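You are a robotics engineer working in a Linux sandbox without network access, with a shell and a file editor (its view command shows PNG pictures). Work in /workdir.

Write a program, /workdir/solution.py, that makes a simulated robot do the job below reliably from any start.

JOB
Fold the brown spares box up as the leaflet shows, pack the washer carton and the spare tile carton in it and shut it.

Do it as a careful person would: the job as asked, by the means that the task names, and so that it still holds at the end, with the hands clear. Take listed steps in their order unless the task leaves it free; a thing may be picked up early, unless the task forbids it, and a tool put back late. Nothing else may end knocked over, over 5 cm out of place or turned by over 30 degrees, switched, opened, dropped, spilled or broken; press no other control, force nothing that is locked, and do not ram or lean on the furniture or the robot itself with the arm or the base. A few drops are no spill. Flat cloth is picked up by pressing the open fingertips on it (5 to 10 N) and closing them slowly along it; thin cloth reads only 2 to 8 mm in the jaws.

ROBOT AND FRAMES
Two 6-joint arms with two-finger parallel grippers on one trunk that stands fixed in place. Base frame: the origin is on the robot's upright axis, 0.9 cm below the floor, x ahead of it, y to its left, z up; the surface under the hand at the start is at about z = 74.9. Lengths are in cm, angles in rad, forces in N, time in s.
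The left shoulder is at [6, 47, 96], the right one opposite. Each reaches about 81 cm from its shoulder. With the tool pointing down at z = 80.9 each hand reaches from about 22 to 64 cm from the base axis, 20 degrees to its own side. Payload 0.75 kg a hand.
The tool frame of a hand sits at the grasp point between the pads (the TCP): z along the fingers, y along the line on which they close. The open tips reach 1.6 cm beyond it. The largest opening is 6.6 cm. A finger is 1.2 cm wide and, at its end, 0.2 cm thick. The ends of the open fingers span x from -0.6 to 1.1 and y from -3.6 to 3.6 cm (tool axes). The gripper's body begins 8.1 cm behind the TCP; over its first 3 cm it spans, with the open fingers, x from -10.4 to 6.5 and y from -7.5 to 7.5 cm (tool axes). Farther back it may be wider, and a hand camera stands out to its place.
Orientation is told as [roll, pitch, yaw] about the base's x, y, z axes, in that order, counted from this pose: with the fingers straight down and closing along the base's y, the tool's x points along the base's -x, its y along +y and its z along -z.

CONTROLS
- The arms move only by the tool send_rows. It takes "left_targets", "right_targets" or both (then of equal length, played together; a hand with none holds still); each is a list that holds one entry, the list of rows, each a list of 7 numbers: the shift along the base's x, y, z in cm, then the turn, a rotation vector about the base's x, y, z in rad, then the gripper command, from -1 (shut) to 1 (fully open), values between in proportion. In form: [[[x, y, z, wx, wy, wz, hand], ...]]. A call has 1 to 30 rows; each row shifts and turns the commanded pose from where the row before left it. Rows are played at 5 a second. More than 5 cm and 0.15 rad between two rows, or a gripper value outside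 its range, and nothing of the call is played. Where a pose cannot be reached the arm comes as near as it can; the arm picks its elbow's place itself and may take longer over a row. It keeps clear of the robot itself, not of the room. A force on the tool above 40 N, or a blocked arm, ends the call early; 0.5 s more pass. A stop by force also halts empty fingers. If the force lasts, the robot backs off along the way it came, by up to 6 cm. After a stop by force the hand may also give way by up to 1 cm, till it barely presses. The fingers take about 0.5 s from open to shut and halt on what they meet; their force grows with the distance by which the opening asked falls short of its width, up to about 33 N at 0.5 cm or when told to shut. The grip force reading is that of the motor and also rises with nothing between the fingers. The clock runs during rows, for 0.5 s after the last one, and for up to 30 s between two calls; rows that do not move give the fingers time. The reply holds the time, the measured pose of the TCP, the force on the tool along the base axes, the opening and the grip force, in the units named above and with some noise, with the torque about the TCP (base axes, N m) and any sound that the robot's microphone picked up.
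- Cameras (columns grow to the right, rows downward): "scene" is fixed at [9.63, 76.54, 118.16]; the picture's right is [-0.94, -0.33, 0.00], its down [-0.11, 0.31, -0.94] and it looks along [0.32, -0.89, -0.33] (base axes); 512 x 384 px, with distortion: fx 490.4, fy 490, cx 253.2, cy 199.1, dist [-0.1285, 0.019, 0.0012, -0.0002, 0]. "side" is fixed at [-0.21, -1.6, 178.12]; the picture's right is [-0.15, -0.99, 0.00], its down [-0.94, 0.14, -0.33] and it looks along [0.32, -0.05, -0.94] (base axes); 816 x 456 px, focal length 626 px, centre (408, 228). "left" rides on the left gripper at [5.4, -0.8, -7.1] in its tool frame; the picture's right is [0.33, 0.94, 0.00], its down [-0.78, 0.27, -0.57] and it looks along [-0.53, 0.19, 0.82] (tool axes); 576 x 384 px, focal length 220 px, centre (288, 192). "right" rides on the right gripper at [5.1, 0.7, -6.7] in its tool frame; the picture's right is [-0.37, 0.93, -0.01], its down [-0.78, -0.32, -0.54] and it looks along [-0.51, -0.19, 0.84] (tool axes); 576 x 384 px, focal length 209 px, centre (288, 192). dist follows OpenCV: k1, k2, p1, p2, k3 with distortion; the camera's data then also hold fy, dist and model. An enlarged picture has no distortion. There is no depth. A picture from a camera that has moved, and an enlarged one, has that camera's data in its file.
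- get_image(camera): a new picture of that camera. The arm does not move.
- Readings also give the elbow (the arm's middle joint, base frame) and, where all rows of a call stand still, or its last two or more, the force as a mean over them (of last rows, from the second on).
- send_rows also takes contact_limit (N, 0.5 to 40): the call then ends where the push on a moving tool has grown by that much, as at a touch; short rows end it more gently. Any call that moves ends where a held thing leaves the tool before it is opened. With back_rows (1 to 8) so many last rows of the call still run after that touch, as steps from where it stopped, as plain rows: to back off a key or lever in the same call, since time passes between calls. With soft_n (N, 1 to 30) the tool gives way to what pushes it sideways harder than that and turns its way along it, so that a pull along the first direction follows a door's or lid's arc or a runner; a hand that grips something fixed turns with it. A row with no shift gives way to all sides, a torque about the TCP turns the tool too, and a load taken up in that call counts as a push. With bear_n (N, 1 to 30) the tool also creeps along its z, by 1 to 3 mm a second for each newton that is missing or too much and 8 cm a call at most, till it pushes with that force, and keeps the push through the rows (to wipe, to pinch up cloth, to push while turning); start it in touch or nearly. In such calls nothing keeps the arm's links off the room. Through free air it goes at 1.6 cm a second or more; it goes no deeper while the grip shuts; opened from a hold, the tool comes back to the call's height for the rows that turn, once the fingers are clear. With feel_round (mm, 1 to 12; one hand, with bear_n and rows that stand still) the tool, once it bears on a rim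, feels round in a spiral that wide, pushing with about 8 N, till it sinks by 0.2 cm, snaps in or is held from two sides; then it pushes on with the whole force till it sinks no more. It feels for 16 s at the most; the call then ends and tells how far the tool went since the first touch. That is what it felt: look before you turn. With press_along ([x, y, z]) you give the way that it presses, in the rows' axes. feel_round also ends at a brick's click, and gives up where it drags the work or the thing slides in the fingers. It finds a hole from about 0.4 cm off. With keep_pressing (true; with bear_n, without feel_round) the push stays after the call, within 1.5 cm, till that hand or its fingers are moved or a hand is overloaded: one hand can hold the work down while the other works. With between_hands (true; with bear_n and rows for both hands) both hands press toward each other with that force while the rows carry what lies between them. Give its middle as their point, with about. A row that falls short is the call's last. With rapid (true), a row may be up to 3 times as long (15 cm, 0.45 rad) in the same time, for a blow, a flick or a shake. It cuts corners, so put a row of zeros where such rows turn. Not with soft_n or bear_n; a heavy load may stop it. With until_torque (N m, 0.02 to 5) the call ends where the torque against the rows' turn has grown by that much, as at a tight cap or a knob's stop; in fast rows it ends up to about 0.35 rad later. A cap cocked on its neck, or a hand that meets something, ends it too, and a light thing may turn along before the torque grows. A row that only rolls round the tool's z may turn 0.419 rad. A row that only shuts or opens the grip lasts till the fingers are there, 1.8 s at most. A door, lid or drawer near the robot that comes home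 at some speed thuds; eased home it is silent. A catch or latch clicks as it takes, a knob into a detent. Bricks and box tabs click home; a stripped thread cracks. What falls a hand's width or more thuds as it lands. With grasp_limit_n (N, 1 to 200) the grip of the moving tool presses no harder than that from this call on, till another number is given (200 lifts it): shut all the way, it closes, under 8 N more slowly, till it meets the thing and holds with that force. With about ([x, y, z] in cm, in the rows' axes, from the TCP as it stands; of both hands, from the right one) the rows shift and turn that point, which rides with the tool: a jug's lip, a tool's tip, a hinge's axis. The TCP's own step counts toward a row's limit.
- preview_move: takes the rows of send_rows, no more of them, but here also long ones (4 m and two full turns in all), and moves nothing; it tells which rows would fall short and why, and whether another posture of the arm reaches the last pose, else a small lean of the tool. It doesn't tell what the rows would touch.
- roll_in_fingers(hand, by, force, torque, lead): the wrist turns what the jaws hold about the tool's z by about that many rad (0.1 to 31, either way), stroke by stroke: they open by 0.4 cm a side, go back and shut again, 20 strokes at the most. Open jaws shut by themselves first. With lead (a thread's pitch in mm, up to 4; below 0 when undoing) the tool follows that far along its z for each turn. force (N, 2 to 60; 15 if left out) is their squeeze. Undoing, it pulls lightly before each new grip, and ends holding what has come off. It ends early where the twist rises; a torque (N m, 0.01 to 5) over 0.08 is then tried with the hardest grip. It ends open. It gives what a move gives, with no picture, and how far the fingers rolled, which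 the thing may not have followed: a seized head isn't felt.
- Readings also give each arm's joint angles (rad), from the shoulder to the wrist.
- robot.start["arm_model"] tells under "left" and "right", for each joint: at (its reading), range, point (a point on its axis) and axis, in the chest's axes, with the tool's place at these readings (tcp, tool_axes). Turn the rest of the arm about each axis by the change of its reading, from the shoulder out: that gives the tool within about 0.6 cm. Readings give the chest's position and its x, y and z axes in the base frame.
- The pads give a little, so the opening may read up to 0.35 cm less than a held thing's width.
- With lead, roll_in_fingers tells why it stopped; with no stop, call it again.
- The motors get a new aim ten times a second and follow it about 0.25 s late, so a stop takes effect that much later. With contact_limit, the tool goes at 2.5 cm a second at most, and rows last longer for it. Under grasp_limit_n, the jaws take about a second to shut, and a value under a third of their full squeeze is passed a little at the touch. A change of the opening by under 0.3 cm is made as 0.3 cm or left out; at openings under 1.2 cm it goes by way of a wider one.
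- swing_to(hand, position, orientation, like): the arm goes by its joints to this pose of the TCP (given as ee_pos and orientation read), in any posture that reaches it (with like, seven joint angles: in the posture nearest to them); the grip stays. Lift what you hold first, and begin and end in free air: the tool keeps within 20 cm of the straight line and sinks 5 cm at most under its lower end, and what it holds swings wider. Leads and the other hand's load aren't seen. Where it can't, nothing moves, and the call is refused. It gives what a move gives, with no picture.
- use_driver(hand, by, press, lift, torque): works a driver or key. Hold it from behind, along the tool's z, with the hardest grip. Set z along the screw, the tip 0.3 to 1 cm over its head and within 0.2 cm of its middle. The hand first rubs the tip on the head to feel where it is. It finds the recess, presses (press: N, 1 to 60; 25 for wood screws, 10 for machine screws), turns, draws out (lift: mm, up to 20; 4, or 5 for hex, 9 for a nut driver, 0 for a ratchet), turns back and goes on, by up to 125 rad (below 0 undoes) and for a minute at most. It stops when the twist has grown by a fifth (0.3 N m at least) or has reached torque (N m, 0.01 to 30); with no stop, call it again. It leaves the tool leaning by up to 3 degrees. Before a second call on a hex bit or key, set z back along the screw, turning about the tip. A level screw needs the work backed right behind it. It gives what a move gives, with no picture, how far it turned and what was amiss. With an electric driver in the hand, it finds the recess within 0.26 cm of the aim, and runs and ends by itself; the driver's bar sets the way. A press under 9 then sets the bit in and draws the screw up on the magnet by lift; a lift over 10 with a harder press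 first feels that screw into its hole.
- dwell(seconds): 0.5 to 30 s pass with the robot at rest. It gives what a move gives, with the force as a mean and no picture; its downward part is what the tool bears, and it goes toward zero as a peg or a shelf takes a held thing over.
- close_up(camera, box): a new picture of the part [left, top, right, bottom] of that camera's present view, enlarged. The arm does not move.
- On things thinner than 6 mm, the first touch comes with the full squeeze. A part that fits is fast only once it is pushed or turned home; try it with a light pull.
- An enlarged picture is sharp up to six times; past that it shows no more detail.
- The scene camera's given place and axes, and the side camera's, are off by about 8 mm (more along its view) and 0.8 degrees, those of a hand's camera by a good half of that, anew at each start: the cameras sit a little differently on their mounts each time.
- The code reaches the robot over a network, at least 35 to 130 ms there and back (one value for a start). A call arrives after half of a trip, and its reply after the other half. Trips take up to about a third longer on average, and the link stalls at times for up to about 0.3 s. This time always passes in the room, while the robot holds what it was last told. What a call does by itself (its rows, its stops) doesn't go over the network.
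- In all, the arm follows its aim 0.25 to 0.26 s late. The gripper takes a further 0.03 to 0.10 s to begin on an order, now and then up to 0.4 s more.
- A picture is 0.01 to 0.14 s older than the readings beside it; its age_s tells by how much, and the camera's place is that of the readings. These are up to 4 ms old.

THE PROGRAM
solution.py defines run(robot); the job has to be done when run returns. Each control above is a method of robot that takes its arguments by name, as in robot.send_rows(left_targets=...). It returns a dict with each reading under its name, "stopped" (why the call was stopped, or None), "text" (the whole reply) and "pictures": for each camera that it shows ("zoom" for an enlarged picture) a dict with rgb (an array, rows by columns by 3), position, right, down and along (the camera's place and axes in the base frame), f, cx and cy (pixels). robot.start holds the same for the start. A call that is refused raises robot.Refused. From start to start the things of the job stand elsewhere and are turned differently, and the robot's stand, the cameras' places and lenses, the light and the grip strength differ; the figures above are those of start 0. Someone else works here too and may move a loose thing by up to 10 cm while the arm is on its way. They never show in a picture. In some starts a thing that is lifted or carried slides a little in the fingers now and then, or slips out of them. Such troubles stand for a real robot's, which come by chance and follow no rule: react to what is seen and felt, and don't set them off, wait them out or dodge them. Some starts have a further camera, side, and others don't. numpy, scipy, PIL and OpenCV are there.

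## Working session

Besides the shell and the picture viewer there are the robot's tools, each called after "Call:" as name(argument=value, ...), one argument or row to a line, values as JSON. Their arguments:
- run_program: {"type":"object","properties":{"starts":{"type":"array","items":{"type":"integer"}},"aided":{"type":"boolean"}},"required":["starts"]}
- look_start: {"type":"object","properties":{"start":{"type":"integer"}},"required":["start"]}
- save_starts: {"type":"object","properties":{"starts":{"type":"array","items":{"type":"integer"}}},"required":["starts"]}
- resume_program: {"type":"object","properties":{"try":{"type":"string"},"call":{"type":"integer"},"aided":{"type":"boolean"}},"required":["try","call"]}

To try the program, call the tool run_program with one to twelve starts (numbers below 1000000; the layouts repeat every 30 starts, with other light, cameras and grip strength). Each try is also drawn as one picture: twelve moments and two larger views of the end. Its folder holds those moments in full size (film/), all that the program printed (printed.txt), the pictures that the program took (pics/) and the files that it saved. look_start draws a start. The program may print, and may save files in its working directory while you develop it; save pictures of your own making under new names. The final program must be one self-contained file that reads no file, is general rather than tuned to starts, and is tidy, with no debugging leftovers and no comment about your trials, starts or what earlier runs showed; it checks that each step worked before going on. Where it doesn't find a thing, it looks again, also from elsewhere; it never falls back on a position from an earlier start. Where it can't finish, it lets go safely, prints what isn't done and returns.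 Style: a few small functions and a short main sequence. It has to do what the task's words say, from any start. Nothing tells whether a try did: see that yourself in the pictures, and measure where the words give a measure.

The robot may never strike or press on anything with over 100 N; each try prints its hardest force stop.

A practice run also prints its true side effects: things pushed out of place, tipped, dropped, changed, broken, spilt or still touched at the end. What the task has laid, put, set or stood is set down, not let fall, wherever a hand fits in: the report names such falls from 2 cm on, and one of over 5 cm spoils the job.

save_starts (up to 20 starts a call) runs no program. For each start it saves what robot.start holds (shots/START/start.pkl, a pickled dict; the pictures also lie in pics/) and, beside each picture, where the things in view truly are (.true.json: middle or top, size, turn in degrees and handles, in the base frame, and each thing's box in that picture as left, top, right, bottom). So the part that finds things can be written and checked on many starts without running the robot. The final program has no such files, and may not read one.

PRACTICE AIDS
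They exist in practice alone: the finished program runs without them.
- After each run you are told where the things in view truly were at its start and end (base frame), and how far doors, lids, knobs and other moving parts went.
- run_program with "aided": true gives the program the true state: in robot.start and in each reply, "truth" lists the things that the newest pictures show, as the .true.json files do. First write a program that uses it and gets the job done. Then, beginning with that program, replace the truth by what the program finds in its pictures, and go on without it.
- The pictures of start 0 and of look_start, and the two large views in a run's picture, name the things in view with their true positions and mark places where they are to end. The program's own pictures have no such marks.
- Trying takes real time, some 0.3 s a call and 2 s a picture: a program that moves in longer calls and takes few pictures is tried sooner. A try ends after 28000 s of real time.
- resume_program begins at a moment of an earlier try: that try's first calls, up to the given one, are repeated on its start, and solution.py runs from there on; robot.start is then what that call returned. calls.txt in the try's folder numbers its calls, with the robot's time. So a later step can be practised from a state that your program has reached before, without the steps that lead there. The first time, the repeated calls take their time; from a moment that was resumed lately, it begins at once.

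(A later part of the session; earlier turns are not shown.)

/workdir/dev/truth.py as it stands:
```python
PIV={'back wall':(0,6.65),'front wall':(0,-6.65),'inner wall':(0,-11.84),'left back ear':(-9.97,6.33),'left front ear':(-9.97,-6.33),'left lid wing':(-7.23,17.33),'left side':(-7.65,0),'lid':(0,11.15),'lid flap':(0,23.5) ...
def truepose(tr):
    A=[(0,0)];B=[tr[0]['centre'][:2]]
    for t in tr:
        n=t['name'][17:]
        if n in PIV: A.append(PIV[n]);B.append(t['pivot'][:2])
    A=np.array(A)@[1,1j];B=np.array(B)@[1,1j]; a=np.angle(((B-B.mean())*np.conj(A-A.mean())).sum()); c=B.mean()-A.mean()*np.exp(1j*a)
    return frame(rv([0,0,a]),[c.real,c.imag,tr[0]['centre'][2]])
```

```bash
cd /workdir && ls dev && cat dev/b.sh && cat dev/lib1.py dev/rig.py
```

```text
b.sh
cal.pkl
calib.pkl
e1.py
e10.py
e11.py
e12.py
e13.py
e14.py
e2.py
e3.py
e4.py
e5.py
e6.py
e7.py
e8.py
e9.py
flatfit.py
geo.py
kin.py
lay.py
lay2.py
layouts.pkl
lib0.py
lib1.py
m.py
plot.py
rig.py
s1.py
summ.py
t1.py
t2.py
t3.py
t4.py
t5.py
t6.py
t7.py
t8.py
t9.py
truth.py
#!/bin/bash
cd /workdir; cat dev/lib1.py dev/truth.py dev/rig.py dev/s1.py dev/$1.py > solution.py
import numpy as np, cv2, pickle, time
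from scipy.spatial.transform import Rotation as Rot
from PIL import Image
np.set_printoptions(suppress=True,precision=2,linewidth=200)
DOWN=np.diag([-1.,1,-1]); HANDS=('left','right'); JOINTS=[0,1,3,4,5,6]
def rv(v): return cv2.Rodrigues(np.asarray(v,float))[0]
def rpy(o): return Rot.from_euler('xyz',o).as_matrix()@DOWN
def logr(R): return Rot.from_matrix(R).as_rotvec()
def unit(v): v=np.asarray(v,float); return v/np.linalg.norm(v)
def frame(R=np.eye(3),p=(0,0,0)):
    T=np.eye(4); T[:3,:3]=R; T[:3,3]=p; return T
inv=np.linalg.inv
def app(T,P): return np.asarray(P,float)@T[:3,:3].T+T[:3,3]
def diff(A,B): return np.r_[A[:3,3]-B[:3,3],logr(A[:3,:3]@B[:3,:3].T)]
def rd(r,h): return frame(rpy(r[h+'_orientation']),r[h+'_ee_pos'])
def jq(r,h): return np.array(r[h+'_joint angles'])[JOINTS]
def save(name,o): pickle.dump(o,open(name+'.pkl','wb'))
def hinge(pt,ax,a):
    R=rv(np.asarray(ax)*a); return frame(R,pt-R@pt)
FRICTION=np.array([4.5,11,8,2,1.5,5])*1e-3
class Kin:
    def __init__(s,m,chest):
        s.at=np.array(m['at'])[JOINTS]; s.rng=np.array(m['range'])[JOINTS]
        s.pt=np.array(m['point'])[JOINTS]+chest; s.ax=np.array([unit(m['axis'][k]) for k in JOINTS])
        s.T0=frame(Rot.from_matrix(np.array(m['tool_axes']).T).as_matrix(),np.array(m['tcp'])+chest)
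    def chain(s,q):
        T=np.eye(4); P=np.zeros((6,3)); A=np.zeros((6,3))
        for i in range(6):
            P[i]=T[:3,:3]@s.pt[i]+T[:3,3]; A[i]=T[:3,:3]@s.ax[i]; T=T@hinge(s.pt[i],s.ax[i],q[i]-s.at[i])
        T=T@s.T0
        return T,np.vstack([np.cross(A,T[:3,3]-P).T,A.T]),P,A
    def fk(s,q): return s.chain(q)[0]
    def ik(s,T,q):
        q=np.array(q,float); W=np.array([1,1,1,20,20,20.])
        for i in range(50):
            T1,J,_,_=s.chain(q); e=diff(T,T1)*W
            if np.abs(e).max()<2e-3: break
            J=J*W[:,None]; d=np.linalg.solve(J.T@J+.3*np.eye(6),J.T@e)
            q=np.clip(q+d*min(1,.4/np.abs(d).max()),s.rng[:,0]+.03,s.rng[:,1]-.03)
        return q,np.abs(e).max()
    def gravity(s,q):
        T,J,P,A=s.chain(q); tau=np.zeros(6)
        for pt,n,m in((P[2],2,.82),(P[4],3,.8),(T[:3,3],6,.38)): tau[:n]+=m*.098*np.cross(A,pt-P)[:n,2]
        return tau
    def sag(s,q): return s.gravity(q)/np.array([43,265,227,78,37,10.4])/1.6
TIP=np.array([.25,0,1.6])
def tool(at,z,y,point=TIP):
    z=unit(z); x=unit(np.cross(y,z)); R=np.c_[x,np.cross(z,x),z]
    return frame(R,np.asarray(at,float)-R@np.asarray(point,float))
def lean(deg,az):
    """tool z; the wrist leans by deg toward azimuth az (box frame)"""
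    a,b=np.radians([deg,az]); return -np.array([np.sin(a)*np.cos(b),np.sin(a)*np.sin(b),np.cos(a)])
def blend(A,B,a):
    R=rv(a*logr(B[:3,:3]@A[:3,:3].T))@A[:3,:3]
    return frame(R,(1-a)*app(A,TIP)+a*app(B,TIP)-R@TIP)
class Arm(Kin):
    def __init__(s,S,h):
        super().__init__(S['arm_model'][h],np.array([0,0,96.])); s.h=h
        s.q=s.ik(rd(S,h),jq(S,h))[0]; s.lag=np.zeros(6); s.aim=s.fk(s.q+s.sag(s.q)); s.x=np.zeros(15); s.trim=np.array([0,0,.23]); s.grip=1.; s.bend=np.zeros(6); s.F=np.zeros(3)
    def true(s,q): return frame(p=s.x[:3])@s.fk(q+s.x[3:9])
    def solve(s,T,q):
        q,e=s.ik(frame(p=-s.x[:3])@T,q+s.x[3:9]); return q-s.x[3:9],e
    def row(s,q,grip,F):
        bend=s.chain(q)[1][:3].T@F/100/np.array([67,290,190,65,110,15])
        s.lag=np.clip(s.lag+4*(q-s.q)+bend-s.bend,-FRICTION,FRICTION); s.q=q; s.grip=grip; s.bend=bend; s.F=F
        T=frame(p=s.trim)@s.fk(q+s.sag(q)+s.lag+bend); d=diff(T,s.aim); s.aim=T
        return [*map(float,d),float(grip)]
def balls(a,q,grip):
    w=(grip+1)*1.65; S=[(x,y,-9.6,1.7) for x,y in((0,6.2),(0,-6.2),(1.5,3.5),(-1.5,3.5),(1.5,-3.5),(-1.5,-3.5),(2.2,0),(-2.2,0))]
    S+=[(5.4,0,-7.4,1.4),(-8,0,-11.8,3),(-4,0,-14,2),(0,0,-13,3),(0,0,-17,3),(0,0,-20,3.5)]
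    S+=[(.25+k*.12*b,sg*(w+.1+.135*b),1.6-b,.4+.12*b) for b in(.3,1.5,3,4.5,6,7.5) for sg in(1,-1) for k in(1,-1)]
    S=np.array(S); T,_,P,_=a.chain(q); F=np.linspace(P[3],P[4],4)
    return np.r_[np.c_[app(a.true(q),S[:,:3]),S[:,3]],np.c_[F,[3]*4]]
class Rig:
    def __init__(s,robot):
        s.robot=robot; s.r=robot.start; s.arm={h:Arm(s.r,h) for h in HANDS}; s.n=0; s.B=np.eye(4); s.log=[]
    def __getstate__(s): return {k:v for k,v in s.__dict__.items() if k!='robot'}
    def call(s,name,**kw):
        r=getattr(s.robot,name)(**kw); s.n+=1
        if 'time' in r:
            s.r=r
            for k in r:
                if 'reach' in k or 'sound' in k or 'heard' in k or (k=='stopped' and r[k]): print('!!',s.n,k,r[k])
        return r
    def now(s,h):
        a=s.arm[h]; return inv(s.B)@a.true(a.ik(rd(s.r,h),jq(s.r,h))[0])
    def plan(s,h): return inv(s.B)@s.arm[h].true(s.arm[h].q)
    def send(s,Q,**kw):
        n=len(next(iter(Q.values()))); worst=9
        for i in range(n):
            A,Bb=[balls(s.arm[h],*(Q[h][i][:2] if h in Q else (s.arm[h].q,s.arm[h].grip))) for h in HANDS]
            D=np.linalg.norm(A[:,None,:3]-Bb[None,:,:3],axis=2)-A[:,None,3]-Bb[None,:,3]
            if D.min()<worst: worst=D.min(); wh=(i,n,np.unravel_index(D.argmin(),D.shape))
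        if worst<.5: print('NEAR',s.n+1,round(worst,1),wh)
        i=0
        while i<n:
            r=s.call('send_rows',**{h+'_targets':[[s.arm[h].row(*q) for q in Q[h][i:i+30]]] for h in Q},**kw)
            if not r['stopped']: i+=30; continue
            for h in Q: s.arm[h].aim=rd(r,h)
            if 'held thing' in r['stopped']: i+=int(r['stopped'].split('row ')[1].split()[0])-1; continue
            for h in Q:
                a=s.arm[h]; a.q=a.ik(a.aim,jq(r,h))[0]; a.F=np.zeros(3); a.bend=np.zeros(6); a.lag=np.zeros(6)
            return
    def move(s,left=None,right=None,v=1.5,gl=None,gr=None,hold=1,joint=False,**kw):
        """waypoint: T or (T,F) or (T,F,opening)"""
        W={h:w if isinstance(w,list) else [w] for h,w in zip(HANDS,(left,right)) if w is not None}
        m=max([len(w) for w in W.values()]+[1]); Rb=s.B[:3,:3]
        for h,x in zip(HANDS,(gl,gr)):
            a=s.arm[h]
            if x is not None and h not in W: W[h]=[(s.plan(h),Rb.T@a.F)]
            if h not in W: continue
            g=a.grip if x is None else x/3.3-1; o=[(s.plan(h),a.F,g)]
            for w in W[h]+[W[h][-1]]*(m-len(W[h])):
                if isinstance(w,np.ndarray): w=(w,np.zeros(3))
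                o.append((w[0],Rb@w[1],w[2]/3.3-1 if len(w)>2 else o[-1][2]))
            W[h]=o
        Q={h:[(s.arm[h].q,)] for h in W}
        for k in range(m):
            if joint:
                E={h:s.posture(h,W[h][k+1][0],Q[h][-1][0]) for h in W}; n=int(max(np.abs(E[h]-Q[h][-1][0])@[2,2,1.5,1,1,1] for h in W)/.12)+2
                for h in W: Q[h]+=[(q,W[h][k+1][2],np.zeros(3)) for q in np.linspace(Q[h][-1][0],E[h],n+1)[1:]]
                continue
            n=int(max(max(np.linalg.norm(d[:3])/v,np.linalg.norm(d[3:])/.09,np.linalg.norm(f)/5) for d,f in[(diff(W[h][k+1][0],W[h][k][0]),W[h][k+1][1]-W[h][k][1]) for h in W]))+1
            for h in W:
                (A,Fa,ga),(B,Fb,gb)=W[h][k:k+2]
                for a in np.arange(1,n+1)/n:
                    q,e=s.arm[h].solve(s.B@blend(A,B,a),Q[h][-1][0])
                    if e>.05 or np.abs(q-Q[h][-1][0]).max()>.5: print('IK',h,round(e,2),q)
                    Q[h].append((q,ga+(gb-ga)*a,Fa+(Fb-Fa)*a))
        s.send({h:Q[h][1:]+[Q[h][-1]]*hold for h in Q},**kw)
    def posture(s,h,T,q0):
        a=s.arm[h]; best=None
        for q4 in(0,-1.5,1.5):
            for q6 in(-2,0,2):
                q,e=a.solve(s.B@T,np.array([.9,.4,1.8,q4,.8,q6])); c=e*100+np.abs(q-q0).sum()*.01+10*(q[4]<0)
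                if best is None or c<best[0]: best=(c,q,e)
        if best[2]>.05: print('NO POSTURE',h,best)
        return best[1]
    def settle(s,*hands,tol=.1):
        for i in range(3):
            E={h:s.B[:3,:3]@(app(s.plan(h),TIP)-app(s.now(h),TIP)) for h in hands}; E={h:e for h,e in E.items() if np.linalg.norm(e)>tol}
            if not E: return
            for h,e in E.items(): s.arm[h].trim=s.arm[h].trim+e*.8
            s.move(**{h:s.plan(h) for h in E},hold=0)
    def rep(s,tag,*names,hands=HANDS):
        tr={t['name'][17:]:t for t in s.r['truth'] if t['name'].startswith('brown')}; b=tr.get('')
        o=f"{s.n} {tag} t={s.r['time']}"
        if b: o+=f" box{app(inv(s.B),b['centre'])} {b['yaw']} {b['tilt']}"
        o+=' '+' '.join(f"{''.join(w[0] for w in n.split()).upper()}={tr[n]['now'] if n in tr else '?'}" for n in names)
        for h in hands: o+=f" | {h[0]} {app(s.now(h),TIP)} e{app(s.now(h),TIP)-app(s.plan(h),TIP)}"
        print(o)
    def snap(s,name,cams=('scene','side'),at=(0,3,3),size=22):
        ims=[]
        for cam in cams:
            if cam in HANDS: im=s.call('get_image',camera=cam)['pictures'][cam]['rgb']
            else:
                c=s.cams[cam]; d=app(s.B,at)-c['position']; z=d@c['along']; u=c['cx']+c['f']*(d@c['right'])/z; v=c['cy']+c['f']*(d@c['down'])/z; w=size*c['f']/z
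                im=s.call('close_up',camera=cam,box=[u-w,v-w*.75,u+w,v+w*.75])['pictures']['zoom']['rgb']
                if cam=='side': im=im[:,104:712]
            ims.append(cv2.resize(im,(512,384),interpolation=cv2.INTER_AREA))
        Image.fromarray(np.hstack(ims)).save(f'snap_{s.n:03d}_{name}.png')
    def mark(s,name): save('ck_'+name,s.__getstate__()|{'arm':{h:a.__dict__ for h,a in s.arm.items()}}); print('CK',name,s.n)
def begin(robot,start=25,ck=None):
    g=Rig.__new__(Rig)
    if ck:
        g.__dict__=pickle.load(open('/workdir/runs/'+ck+'.pkl','rb')); g.robot=robot
        for h in HANDS: a=Arm.__new__(Arm); a.__dict__=g.arm[h]; g.arm[h]=a
        return g
    g=Rig(robot); cal=pickle.load(open('/workdir/dev/cal.pkl','rb')); g.B=truepose(robot.start['truth']); g.B[2,3]-=.15
    g.cams={k:{a:b for a,b in v.items() if a!='rgb'} for k,v in robot.start['pictures'].items()}
    for h in HANDS:
        a=g.arm[h]; x=cal[start,h][0]; a.x=x[:15].copy(); a.x[3:9]+=x[15]*a.sag(np.array([.9,.6,1.4,0,1.1,0]))
    return g
X,Y,Z=np.eye(3)
X,Y,Z=np.eye(3)
def thing(g,n): return ([t for t in g.r['truth'] if t['name'].endswith(n)]+[{'now':np.nan}])[0]
def truebox(g):
    b=thing(g,'brown spares box'); return frame(rv([0,0,np.radians(b['yaw'])]),[*b['centre'][:2],g.B[2,3]])
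def planar(g,x,y,yaw): return frame(rv([0,0,np.radians(yaw)]),[x,y,g.B[2,3]])
```

```bash
cd /workdir && cat dev/s1.py dev/e12.py dev/e13.py dev/e14.py dev/truth.py dev/m.py
```

```text
def ang(g,n): return thing(g,n)['now']
def allang(g): return ' '.join(f"{''.join(w[0] for w in t['name'][17:].split()).upper()}={t['now']:.0f}" for t in sorted(g.r['truth'],key=lambda t:t['name']) if 'now' in t and abs(t['now'])>.5)
def st(g,tag,h=None):
    b=thing(g,'brown spares box'); print(g.n,tag,app(inv(g.B),b['centre']) if 'centre' in b else '',b.get('yaw'),b.get('tilt'),allang(g),*((g.r[h+'_opening'],g.r[h+'_gripper_force'],g.B[:3,:3].T@g.r[h+'_ft_force']) if h else ()))
def up(z): return frame(p=[0,0,z])
def stroke(g,h,s,y,th,phi,jaw,G=11,P=20,shut=False,hold=6):
    k='g'+h[0]; th=np.radians(th); xo=7.65+4.5*np.cos(th)+.15*np.sin(th)+(.4 if th<.1 else .7)
    L=lambda a,z=0: up(z)@hinge(np.array([s*(xo-6.45),y,.2]),-s*Y,np.radians(a))@tool([s*(xo-3.3),y,.18 if th<.1 else .25],lean(2.4 if th<.1 else 1,90-90*s),jaw)
    g.move(**{h:L(0,4.5),k:6.6},joint=True); g.move(**{h:L(0,.8+4.5*np.sin(th))}); g.settle(h); g.move(**{h:L(0,.5)},hold=0); g.move(**{h:[L(0),(L(0),-P*Z)]},v=.3)
    g.move(**{k:4.},grasp_limit_n=G,hold=4); st(g,'pinch',h)
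    w=g.r[h+'_opening']; I=[.25,-(w/2+.15)*s*jaw[0],1.6]; piv=app(g.now(h),I); T0=L(0); T0=frame(p=piv-app(T0,I))@T0; print(piv,g.B[:3,:3].T@g.r[h+'_ft_force'])
    L=lambda a,z=0: up(z)@hinge(piv,-s*Y,np.radians(a))@T0
    for b in range(0,phi,12):
        a=min(phi,b+12); g.move(**{h:[(L(c),-P*Z) for c in range(b+2,a+1,2)]}); st(g,a,h)
    g.call('dwell',seconds=hold); st(g,'held',h)
    g.move(**{h:(L(a),-8*Z),k:min(6.6,g.r[h+'_opening']+.4)})
    g.move(**{h:L(a,.4)}); g.move(**{h:L(a,4),k:6.6}); st(g,'off',h)
def take(g,h,s,y,th,jaw):
    k='g'+h[0]; th=np.radians(th); xo=7.65+4.5*np.cos(th)+.15*np.sin(th); ze=4.5*np.sin(th); O=[.25,3.35*s*jaw[0],1.6]
    L=lambda z: tool([s*(xo+.6),y,z],lean(6,90-90*s),jaw,O)
    g.move(**{h:L(5),k:6.6},joint=True); g.move(**{h:L(.6)}); g.settle(h)
    M=lambda x,z,t: tool([s*x,y,z],lean(t,90-90*s),jaw)
    g.move(**{h:M(xo-1.5,.9,6),k:3.4},v=.4); g.move(**{k:0},grasp_limit_n=12,hold=2); st(g,'touch',h)
    hh=ze-.8
    for a in(55,70,90):
        c,sn=np.cos(np.radians(a)),np.sin(np.radians(a)); z=4.5*sn-hh
        g.move(**{h:M(7.65+(4.5*c+z*c/sn)/2,z,6*(a<90))},v=.3); st(g,a,h)
def park(g,name,to):
    t=thing(g,name); B=g.B; g.B=planar(g,0,0,0); c=np.array([*t['centre'][:2],.5]); a=np.radians((t['yaw']+90)%180-90); y=[-np.sin(a),np.cos(a),0]
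    g.move(tool(c+5*Z,-Z,y),joint=True,gl=6.6); g.move(tool(c,-Z,y)); g.move(gl=0,grasp_limit_n=6,hold=5); g.move(tool(c+5*Z,-Z,y))
    g.move(tool([*to,5],-Z,Y),v=3); g.move(tool([*to,.55],-Z,Y)); g.move(gl=6.6); g.move(tool([*to,9],-Z,Y)); g.B=B
AZ={'left':270,'right':90}; SG={'left':-1,'right':1}
def away(h): return tool([0,SG[h]*20,12],lean(20,AZ[h]),-X if h=='right' else X)
def holdpose(h,x,y,z=.3,t=45): return tool([x,y,z+.55*np.sin(np.radians(t))],lean(t,AZ[h]),X*SG[h])
def hold(g,h,x,y,P=16,t=45):
    k='g'+h[0]; H=holdpose(h,x,y,t=t)
    g.move(**{h:up(7)@H,k:0},joint=True,grasp_limit_n=10); g.move(**{h:up(.6)@H},hold=0); g.move(**{h:[H,(H,-P*Z)]},v=.4)
def unhold(g,h): g.move(**{h:[g.plan(h),up(7)@g.plan(h)]})
def sidefold(g,h,s,y,th,top=165):
    k='g'+h[0]; jaw=X*SG[h]; g.arm[h].trim=np.array([0,0,.23])
    rad=lambda a:np.array([s*np.cos(np.radians(a)),0,np.sin(np.radians(a))])
    P=lambda a,r: np.array([s*7.65,y,.15])+r*rad(a)+.15*rad(a-90)
    T=lambda p,F=np.zeros(3),t=0,w=6.6,o=0: (tool(p,rv(s*Y*np.radians(o))@lean(t,AZ[h]),jaw,[.25,(w/2+.05)*s*jaw[0],1.6]),F,w)
    e=P(th,4.5); zl=max(.1,e[2]-1.8); o=4
    g.move(**{h:T([e[0]+s*.7,y,6],o=o)[0],k:6.6},joint=True); g.move(**{h:T([e[0]+s*.7,y,zl],o=o)})
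    g.move(**{h:T([e[0],y,zl],-4*rad(th),o=o)},v=.4); st(g,'push',h)
    for A in(np.linspace(th,45,5)[1:],(55,65,75,85)):
        g.move(**{h:[T(P(a,4.5)-[0,0,min(1.8,e[2]-zl+(a-th)/60)],-rad(a)*np.interp(a,[30,70],[4,0])+rad(a+90)*1.55*np.radians(a),o=o) for a in A]},v=.5); st(g,'up',h); print(app(g.now(h),TIP)-app(g.plan(h),TIP))
    for A in((100,110,120,130),np.linspace(140,top,4)):
        g.move(**{h:[T(P(a,3.),rad(a+90)*2.2*np.radians(a),20*(a-90)/(top-90)) for a in A]},v=.5); st(g,'over',h); print(app(g.now(h),TIP)-app(g.plan(h),TIP))
    g.snap('over'); g.call('dwell',seconds=10); g.move(**{h:up(6)@frame(p=[s*2,0,0])@g.plan(h)},v=.7); st(g,'rest',h)
def home(g,*hs):
    for h in hs: g.arm[h].trim=np.array([0,0,.23])
    g.move(**{h:up(8)@holdpose(h,0,SG[h]*13,t=30) for h in hs},joint=True)
    for h in hs:
        a=g.arm[h]; e=diff(g.B@g.now(h),g.B@g.plan(h))
        if np.linalg.norm(e[:3])>.35: print('resync',h,e); a.aim=frame(p=e[:3])@a.aim
def ear(g,h,s,top=160):
    f=SG[h]; k='g'+h[0]; jaw=X*f; r=4.1-.25*f; O=[.25,1.6*s*f,1.6]
    rad=lambda a:np.array([-s*np.sin(np.radians(a)),f*np.cos(np.radians(a)),0])
    def T(a,o=0,F=0):
        n=rad(a-90); l=.3*n*[s*n[0]<0,1,0]+[0,.05*f,0]
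        return tool(np.array([s*7.8,f*6.33,1.])+r*rad(a)+(o+.15+.1*abs(n[0])+.55*abs(n[1]))*n+[0,0,.6*abs(n[1])],-Z-l,jaw,O),-F*n
    g.move(**{h:up(4.5)@T(0,1.6)[0],k:3},joint=True,grasp_limit_n=200); g.move(**{h:T(0,1.6)})
    for A in((0,15,30,45),(60,75,90),np.linspace(105,top,5)):
        g.move(**{h:[T(a,0,a/60) for a in A]},v=.7); A[0]>90 and st(g,'ear',h)
    g.call('dwell',seconds=10); g.move(**{h:[T(a) for a in(120,100)]+[T(85),up(4.5)@T(85)[0]]},v=.8); st(g,'rest',h)
def gripside(g,h,s,y,t=35,P=14):
    G=tool([s*7.65,y,1.6],lean(t,AZ[h]),X*SG[h]); k='g'+h[0]
    g.move(**{h:frame(p=[s*.5,0,5])@G,k:4},joint=True); g.move(**{h:frame(p=[s*.5,0,0])@G}); g.move(**{h:G,k:0},grasp_limit_n=18,hold=4); st(g,'grip',h); return G
def front(g):
    G=gripside(g,'right',1,.5)
    def T(y,z,t,w=0,F=(0,0)): return tool([0,y,z],lean(t,270),Y*JY,[.25,JY*w/2,1.6]),np.array([0,*F]),w
    JY=-1; tilt=lambda a:hinge(np.array([0,6.65,0]),-X,np.radians(a))@G
    g.move(T(-18,7,42)[0],joint=True,gl=0,grasp_limit_n=200); g.move(right=[tilt(9),tilt(18)]); st(g,'tilt')
    g.move([T(-17.5,2,42),T(-13.5,1.2,42)]); g.snap('in',('scene',)); g.move(right=[tilt(9),G,(G,-14*Z)],v=.5); st(g,'down')
    g.move([T(-10,2.5,42,0,(1,1)),T(-7,3.5,42,0,(3,0))],v=.6); st(g,'up'); g.snap('up',('scene',),size=14); g.mark('up')
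def roll(g):
    JY=-1
    def T(y,z,t,w=0,F=(0,0)): return tool([0,y,z],lean(t,270),Y*JY,[.25,JY*w/2,1.6]),np.array([0,*F]),w
    def s2(t): st(g,t,'left'); print(app(g.now('left'),[.25,JY*g.r['left_opening']/2,1.6]))
    g.move([T(-6.8,8.3,40,4.8,(2,0))],v=.6)
    g.move([T(-4.4,7.7,35,4.8,(3,-1)),T(-2.9,6,30,4.8,(2,-3)),T(-2.6,4.85,22,4.6,(1,-4))],v=.5); s2('flat')
    for w in(T(-2.9,3.1,10,4,(0,-3)),T(-2.9,1.5,0,4,(0,-2)),T(-2.9,.45,0,4,(-1,-1))): g.move(w,v=.4); s2('roll')
    g.mark('pre')
    g.move(T(-5.2,.45,0,1.6),v=.3); s2('close')
    g.move(T(-5.8,.45,0,1)[0],gl=0,hold=3); s2('shut')
    g.move((g.now('left'),-15*Z),hold=3); s2('press')
    g.move(g.now('left'))
    g.move(gl=4); g.move(up(6)@g.plan('left')); st(g,'free'); g.snap('end',size=14)
def run(robot):
    g=begin(robot,25)
    park(g,'washer carton',(30,30)); park(g,'tile carton',(41,30))
    stroke(g,'right',1,0,0,24,-X,G=10); g.B=truebox(g)
    stroke(g,'right',1,0,ang(g,'right side'),36,-X,G=5); g.B=truebox(g)
    take(g,'right',1,0,ang(g,'right side'),-X); g.snap('a'); g.mark('held')
def run(robot):
    g=begin(robot,ck='032_start25/ck_held'); g.B=truebox(g); A=g.B.copy(); G=g.plan('right'); C=planar(g,35,2,-180)
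    g.move(right=[inv(A)@blend(A,C,a)@G for a in np.linspace(0,1,12)[1:]],v=.8); g.B=C; st(g,'carried','right')
    g.move(right=up(-.4)@G); g.move(gr=4); g.move(right=up(5)@G); st(g,'down'); g.move(right=up(8)@holdpose('right',0,14),joint=True); g.B=truebox(g)
    stroke(g,'left',-1,-3,0,24,-X,G=10); g.B=truebox(g)
    stroke(g,'left',-1,-3,ang(g,'left side'),44,-X,G=5); g.B=truebox(g); g.mark('c')
    hold(g,'right',0,4.5); sidefold(g,'left',-1,-4,ang(g,'left side')); unhold(g,'right'); g.mark('d')
    g.move(right=up(8)@holdpose('right',0,14),joint=True); g.B=truebox(g)
    hold(g,'left',0,-4.5); sidefold(g,'right',1,4,ang(g,'right side'),175); unhold(g,'left'); g.mark('e')
def run(robot):
    g=begin(robot,ck='043_start25/ck_up'); g.B=truebox(g); roll(g); g.mark('g')
PIV={'back wall':(0,6.65),'front wall':(0,-6.65),'inner wall':(0,-11.84),'left back ear':(-9.97,6.33),'left front ear':(-9.97,-6.33),'left lid wing':(-7.23,17.33),'left side':(-7.65,0),'lid':(0,11.15),'lid flap':(0,23.5),'right back ear':(9.97,6.33),'right front ear':(9.97,-6.33),'right lid wing':(7.23,17.33),'right side':(7.65,0),'wall top':(0,-11.16)}
def truepose(tr):
    A=[(0,0)];B=[tr[0]['centre'][:2]]
    for t in tr:
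        n=t['name'][17:]
        if n in PIV: A.append(PIV[n]);B.append(t['pivot'][:2])
    A=np.array(A)@[1,1j];B=np.array(B)@[1,1j]; a=np.angle(((B-B.mean())*np.conj(A-A.mean())).sum()); c=B.mean()-A.mean()*np.exp(1j*a)
    return frame(rv([0,0,a]),[c.real,c.imag,tr[0]['centre'][2]])
import glob,sys,numpy as np,cv2
from PIL import Image
run=sorted(glob.glob('/workdir/runs/*'))[-1] if len(sys.argv)<2 or sys.argv[1]=='-' else glob.glob('/workdir/runs/'+sys.argv[1]+'*')[0]
fs=sorted(glob.glob(run+'/snap_*.png')); T=[]
if len(sys.argv)>2: fs=eval('fs['+sys.argv[2]+']')
for f in fs:
    im=np.array(Image.open(f))
    for i in range(0,im.shape[1],512):
        t=im[:,i:i+512].copy(); cv2.putText(t,f.split('snap_')[1][:-4],(4,18),0,.6,(255,255,0),2); T.append(t)
c=4 if len(T)>6 else 3 if len(T)!=4 else 2
while len(T)%c: T.append(T[0]*0)
im=Image.fromarray(np.vstack([np.hstack(T[i:i+c]) for i in range(0,len(T),c)]))
if c==4: im=im.resize((im.size[0]*3//4,im.size[1]*3//4),Image.LANCZOS)
im.save('/workdir/v/a.png'); print(run,len(fs))
```

```bash
cd /workdir && cat dev/flatfit.py dev/e4.py dev/t7.py; ls runs | tail -5; python3 dev/m.py
```

```text
from scipy import ndimage as ndi
from scipy.optimize import least_squares
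HALF=[(5.57,27.2),(6.71,23.5),(7.27,23.5),(7.27,22.85),(10.9,21.45),(10.9,15.98),(9.85,13.87),(8.75,12.48),(7.95,11.97),(7.27,11.85),(7.27,11.15),(7.65,11.15),(7.65,6.35),(7.97,6.35),(7.97,11.6),(10.94,11.6),(11.95,9.6),(11.95,6.35),(12.15,6.35),(12.15,-6.35),(11.95,-6.35),(11.95,-10.13),(10.95,-12.15),(7.97,-12.15),(7.97,-6.35),(7.65,-6.35),(7.65,-6.65),(7.8,-7.2),(7.8,-11.17),(7.4,-11.17),(7.4,-11.84),(7.08,-16.12),(5.95,-16.12),(5.78,-16.42),(2.62,-16.42),(2.45,-16.12)]
OUT=np.array(HALF+[(-x,y) for x,y in HALF[::-1]])[::-1]   # ccw
SLOTS=[np.array([(s*4.2-1.84,-6.23),(s*4.2-1.84,-5.75),(s*4.2+1.84,-5.75),(s*4.2+1.84,-6.23)]) for s in(1,-1)]
def samples(polys,step=.4):
    P=[];N=[]
    for p in polys:
        for a,b in zip(p,np.roll(p,-1,0)):
            L=np.linalg.norm(b-a); n=int(L/step); t=(b-a)/L
            for k in range(n if L>.75 else 0): P.append(a+(b-a)*(k+.5)/n); N.append([t[1],-t[0]])
    return np.c_[P,np.zeros(len(P))],np.c_[N,np.zeros(len(N))]
EP,EN=samples([OUT]+SLOTS)
def camR(c): return Rot.from_matrix(np.array([c['right'],c['down'],c['along']]).T).as_matrix()
def pj(c,R,t,P):
    d=(P-t)@R; return d[...,:2]/np.maximum(d[...,2:],.1)*c['f']+[c['cx'],c['cy']]
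def fit_flat(c,R,t,ranges=(30,20,12,8,5,3,2,2),dbg=None):
    """R,t camera pose in box frame"""
    im=cv2.GaussianBlur(c['rgb'].astype(np.float32),(0,0),.7); H,W=im.shape[:2]
    R0,t0=R,t
    for rg in ranges:
        P=EP.copy(); P[:,2]=np.where(((t-P)*EN).sum(1)>0,-.15,.15)
        u=pj(c,R,t,P); T=np.cross([0,0,1],EN); tt=pj(c,R,t,P+.05*T)-u; tt/=np.linalg.norm(tt,axis=1)[:,None]+1e-9
        n=np.c_[tt[:,1],-tt[:,0]]; n*=np.sign(((pj(c,R,t,P+.05*EN)-u)*n).sum(1))[:,None]
        s=np.arange(-rg-3,rg+3.01,.5); g=u[:,None]+n[:,None]*s[None,:,None]-.5
        v=cv2.remap(im,g[...,0].astype(np.float32),g[...,1].astype(np.float32),cv2.INTER_LINEAR,borderValue=(0,0,0))
        ch=(v[...,0]-v[...,1])/(v[...,0]+v[...,1]+10)
        ok=(ch[:,:-12]>.05)&(ch[:,12:]<-.04)
        f=v[...,0]-.7*v[...,1]; gr=(f[:,4:-8]-f[:,8:-4])*ok
        k=gr.argmax(1); i=np.arange(len(k)); good=gr[i,k]>5
        ff=f[i[:,None],k[:,None]+np.arange(13)]; d=np.maximum(-np.diff(ff,axis=1),0)**2
        off=s[k]+.25+.5*(d*np.arange(12)).sum(1)/(d.sum(1)+1e-9)
        m=u+n*off[:,None]
        def res(x):
            R2=rv(x[:3])@R0; t2=t0+x[3:]
            return np.r_[((pj(c,R2,t2,P[good])-m[good])*n[good]).sum(1),x[:3]*rg,x[3:]*rg*(.5 if rg>8 else .05)]
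        o=least_squares(res,np.r_[logr(R@R0.T),t-t0],loss='cauchy',f_scale=rg/5)
        R=rv(o.x[:3])@R0; t=t0+o.x[3:]
    if dbg is not None:
        a=c['rgb'].copy()
        for p,gd in zip(pj(c,R,t,P),good): cv2.circle(a,(int(p[0]),int(p[1])),1,(0,255,255) if gd else (255,0,0),-1)
        dbg.append(a)
    return R,t,good.sum(),np.median(np.abs(o.fun[:-6]))
def run(robot):
    S=robot.start; rng=np.random.default_rng(int(S['left_ee_pos'][0]*100)); c=np.array(S['truth'][0]['centre'])
    K={h:Kin(S['arm_model'][h],np.array(S['chest position'])) for h in HANDS}
    Q={h:jq(S,h) for h in HANDS}; C={h:K[h].fk(Q[h]+K[h].sag(Q[h])) for h in HANDS}
    def goq(h,q):
        n=int(np.abs(q-Q[h]).sum()/.13)+2; rows=[]; d=np.sign(q-Q[h])*FRICTION
        for a in np.r_[np.linspace(0,1,n+1)[1:-1],1-.5/n,1-.15/n,1,1]:
            x=Q[h]+(q-Q[h])*a; T=K[h].fk(x+K[h].sag(x)+d); e=diff(T,C[h]); m=int(np.linalg.norm(e[:3])/4.5)+1
            rows+=[[*map(float,e/m),-1.]]*m; C[h]=T
        for i in range(0,len(rows),30): r=robot.send_rows(**{h+'_targets':[rows[i:i+30]]})
        Q[h]=q; return r
    park={h:K[h].ik(frame(DOWN,[30,sg*36,102]),Q[h])[0] for h,sg in zip(HANDS,(1,-1))}
    out=[]
    for h,sg in zip(HANDS,(1,-1)):
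        for g in HANDS: goq(g,park[g])
        k=0
        while k<40:
            R=rv(np.r_[rng.uniform(-.8,.8,2),0])@rpy([0,0,rng.uniform(-3.1,3.1)])
            p=c+[3,0,0]+rng.uniform(-5,5,3)*[1,1,0]-R[:,2]*rng.uniform(8,18)
            q,e=K[h].ik(frame(R,p),park[h])
            if e>.01 or q[4]<.3 or R[2,2]>-.55 or q[2]<.5 or np.abs(q-Q[h]).sum()>3.5: continue
            ok=True
            for a in np.linspace(0,1,8):
                T=K[h].fk(Q[h]+(q-Q[h])*a); P=app(T,[[0,0,2],[-11,0,-13],[7,0,-8],[0,8,-8],[0,-8,-8],[0,0,-20]])
                ok&=P[:,2].min()>c[2]+4 and P[:,0].max()<50 and ((P[:,0]>23)|(P[:,2]>97)).all()
            if not ok: continue
            r=goq(h,q); k+=1
            out.append((h,C[h],dict(r),robot.get_image(camera=h)['pictures'][h],q))
            if r['stopped'] or any('reach' in x for x in r): print(h,k,r['text'][-500:-130])
    save('views',(out,S['truth'],S['arm_model']))
for f in('lib1','flatfit'): exec(open(f'dev/{f}.py').read())
allr=pickle.load(open('dev/calib.pkl','rb')); cal={}; ims=[]
def X6(x): return frame(rv(x[3:6]),x[:3])
for run,(rec,am) in allr.items():
  s=int(run.split('start')[1]); S=pickle.load(open(f'shots/{s}/start.pkl','rb')) if s<40 else None
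  V=pickle.load(open(f'runs/{run}/views.pkl','rb'))[0]
  for h in HANDS:
    K=Kin(am[h],np.array([0,0,96])); D=[(K.ik(r['T'],r['q'])[0],r['Tt']@r['mount']) for r in rec if r['h']==h and r['n']>110 and r['e']<.17]
    Ms=[r['mount'] for r in rec if r['h']==h]; M=Ms[0]; print('mount sd',np.std([diff(m,M) for m in Ms],0)*100)
    def res(x): return np.r_[np.concatenate([diff(frame(p=x[:3])@K.fk(q+x[3:9]+x[15]*K.sag(q))@M@X6(x[9:15]),T)*[1,1,1,20,20,20]/.05 for q,T in D]),x/np.r_[[.4]*3,[.01]*3,[.03]*3,.4,.4,.8,[.01]*3,.3]]
    o=least_squares(res,np.zeros(16)); x=o.x; print(run,h,x[:3],x[3:9]*1000,x[9:12],x[12:15]*1000,x[15:],np.std(o.fun)*.05)
    cal[s,h]=(x,M@X6(x[9:15]))
    c=[v[3] for v in V if v[0]==h]; im=np.percentile([a['rgb'] for a in c],70,axis=0).astype(np.uint8); Mc=cal[s,h][1]
    for im,w in((im,0),(np.array(Image.open(f'runs/{run}/pics/000_{h}.png').convert('RGB')),3.3)):
        a=cv2.resize((255*(im/255)**.6).astype(np.uint8),None,fx=4,fy=4,interpolation=cv2.INTER_CUBIC)
        P=np.array([[x_,y*w,1.6] for x_ in(-.3,.8) for y in(-1,1)]); u=pj(c[0],Mc[:3,:3],Mc[:3,3],P)*4
        for p in u: cv2.circle(a,(int(p[0]),int(p[1])),2,(255,0,0),-1)
        for p in (u[:1] if w==0 else u[:2]): ims.append(a[int(p[1])-130:int(p[1])+130,int(p[0])-130:int(p[0])+130])
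Image.fromarray(np.vstack([np.hstack(ims[i:i+6]) for i in(0,6,12)])).save('v/a.png'); save('dev/cal',cal)
040_start25
041_start25
042_start25
043_start25
044_start25
/workdir/runs/044_start25 1
```

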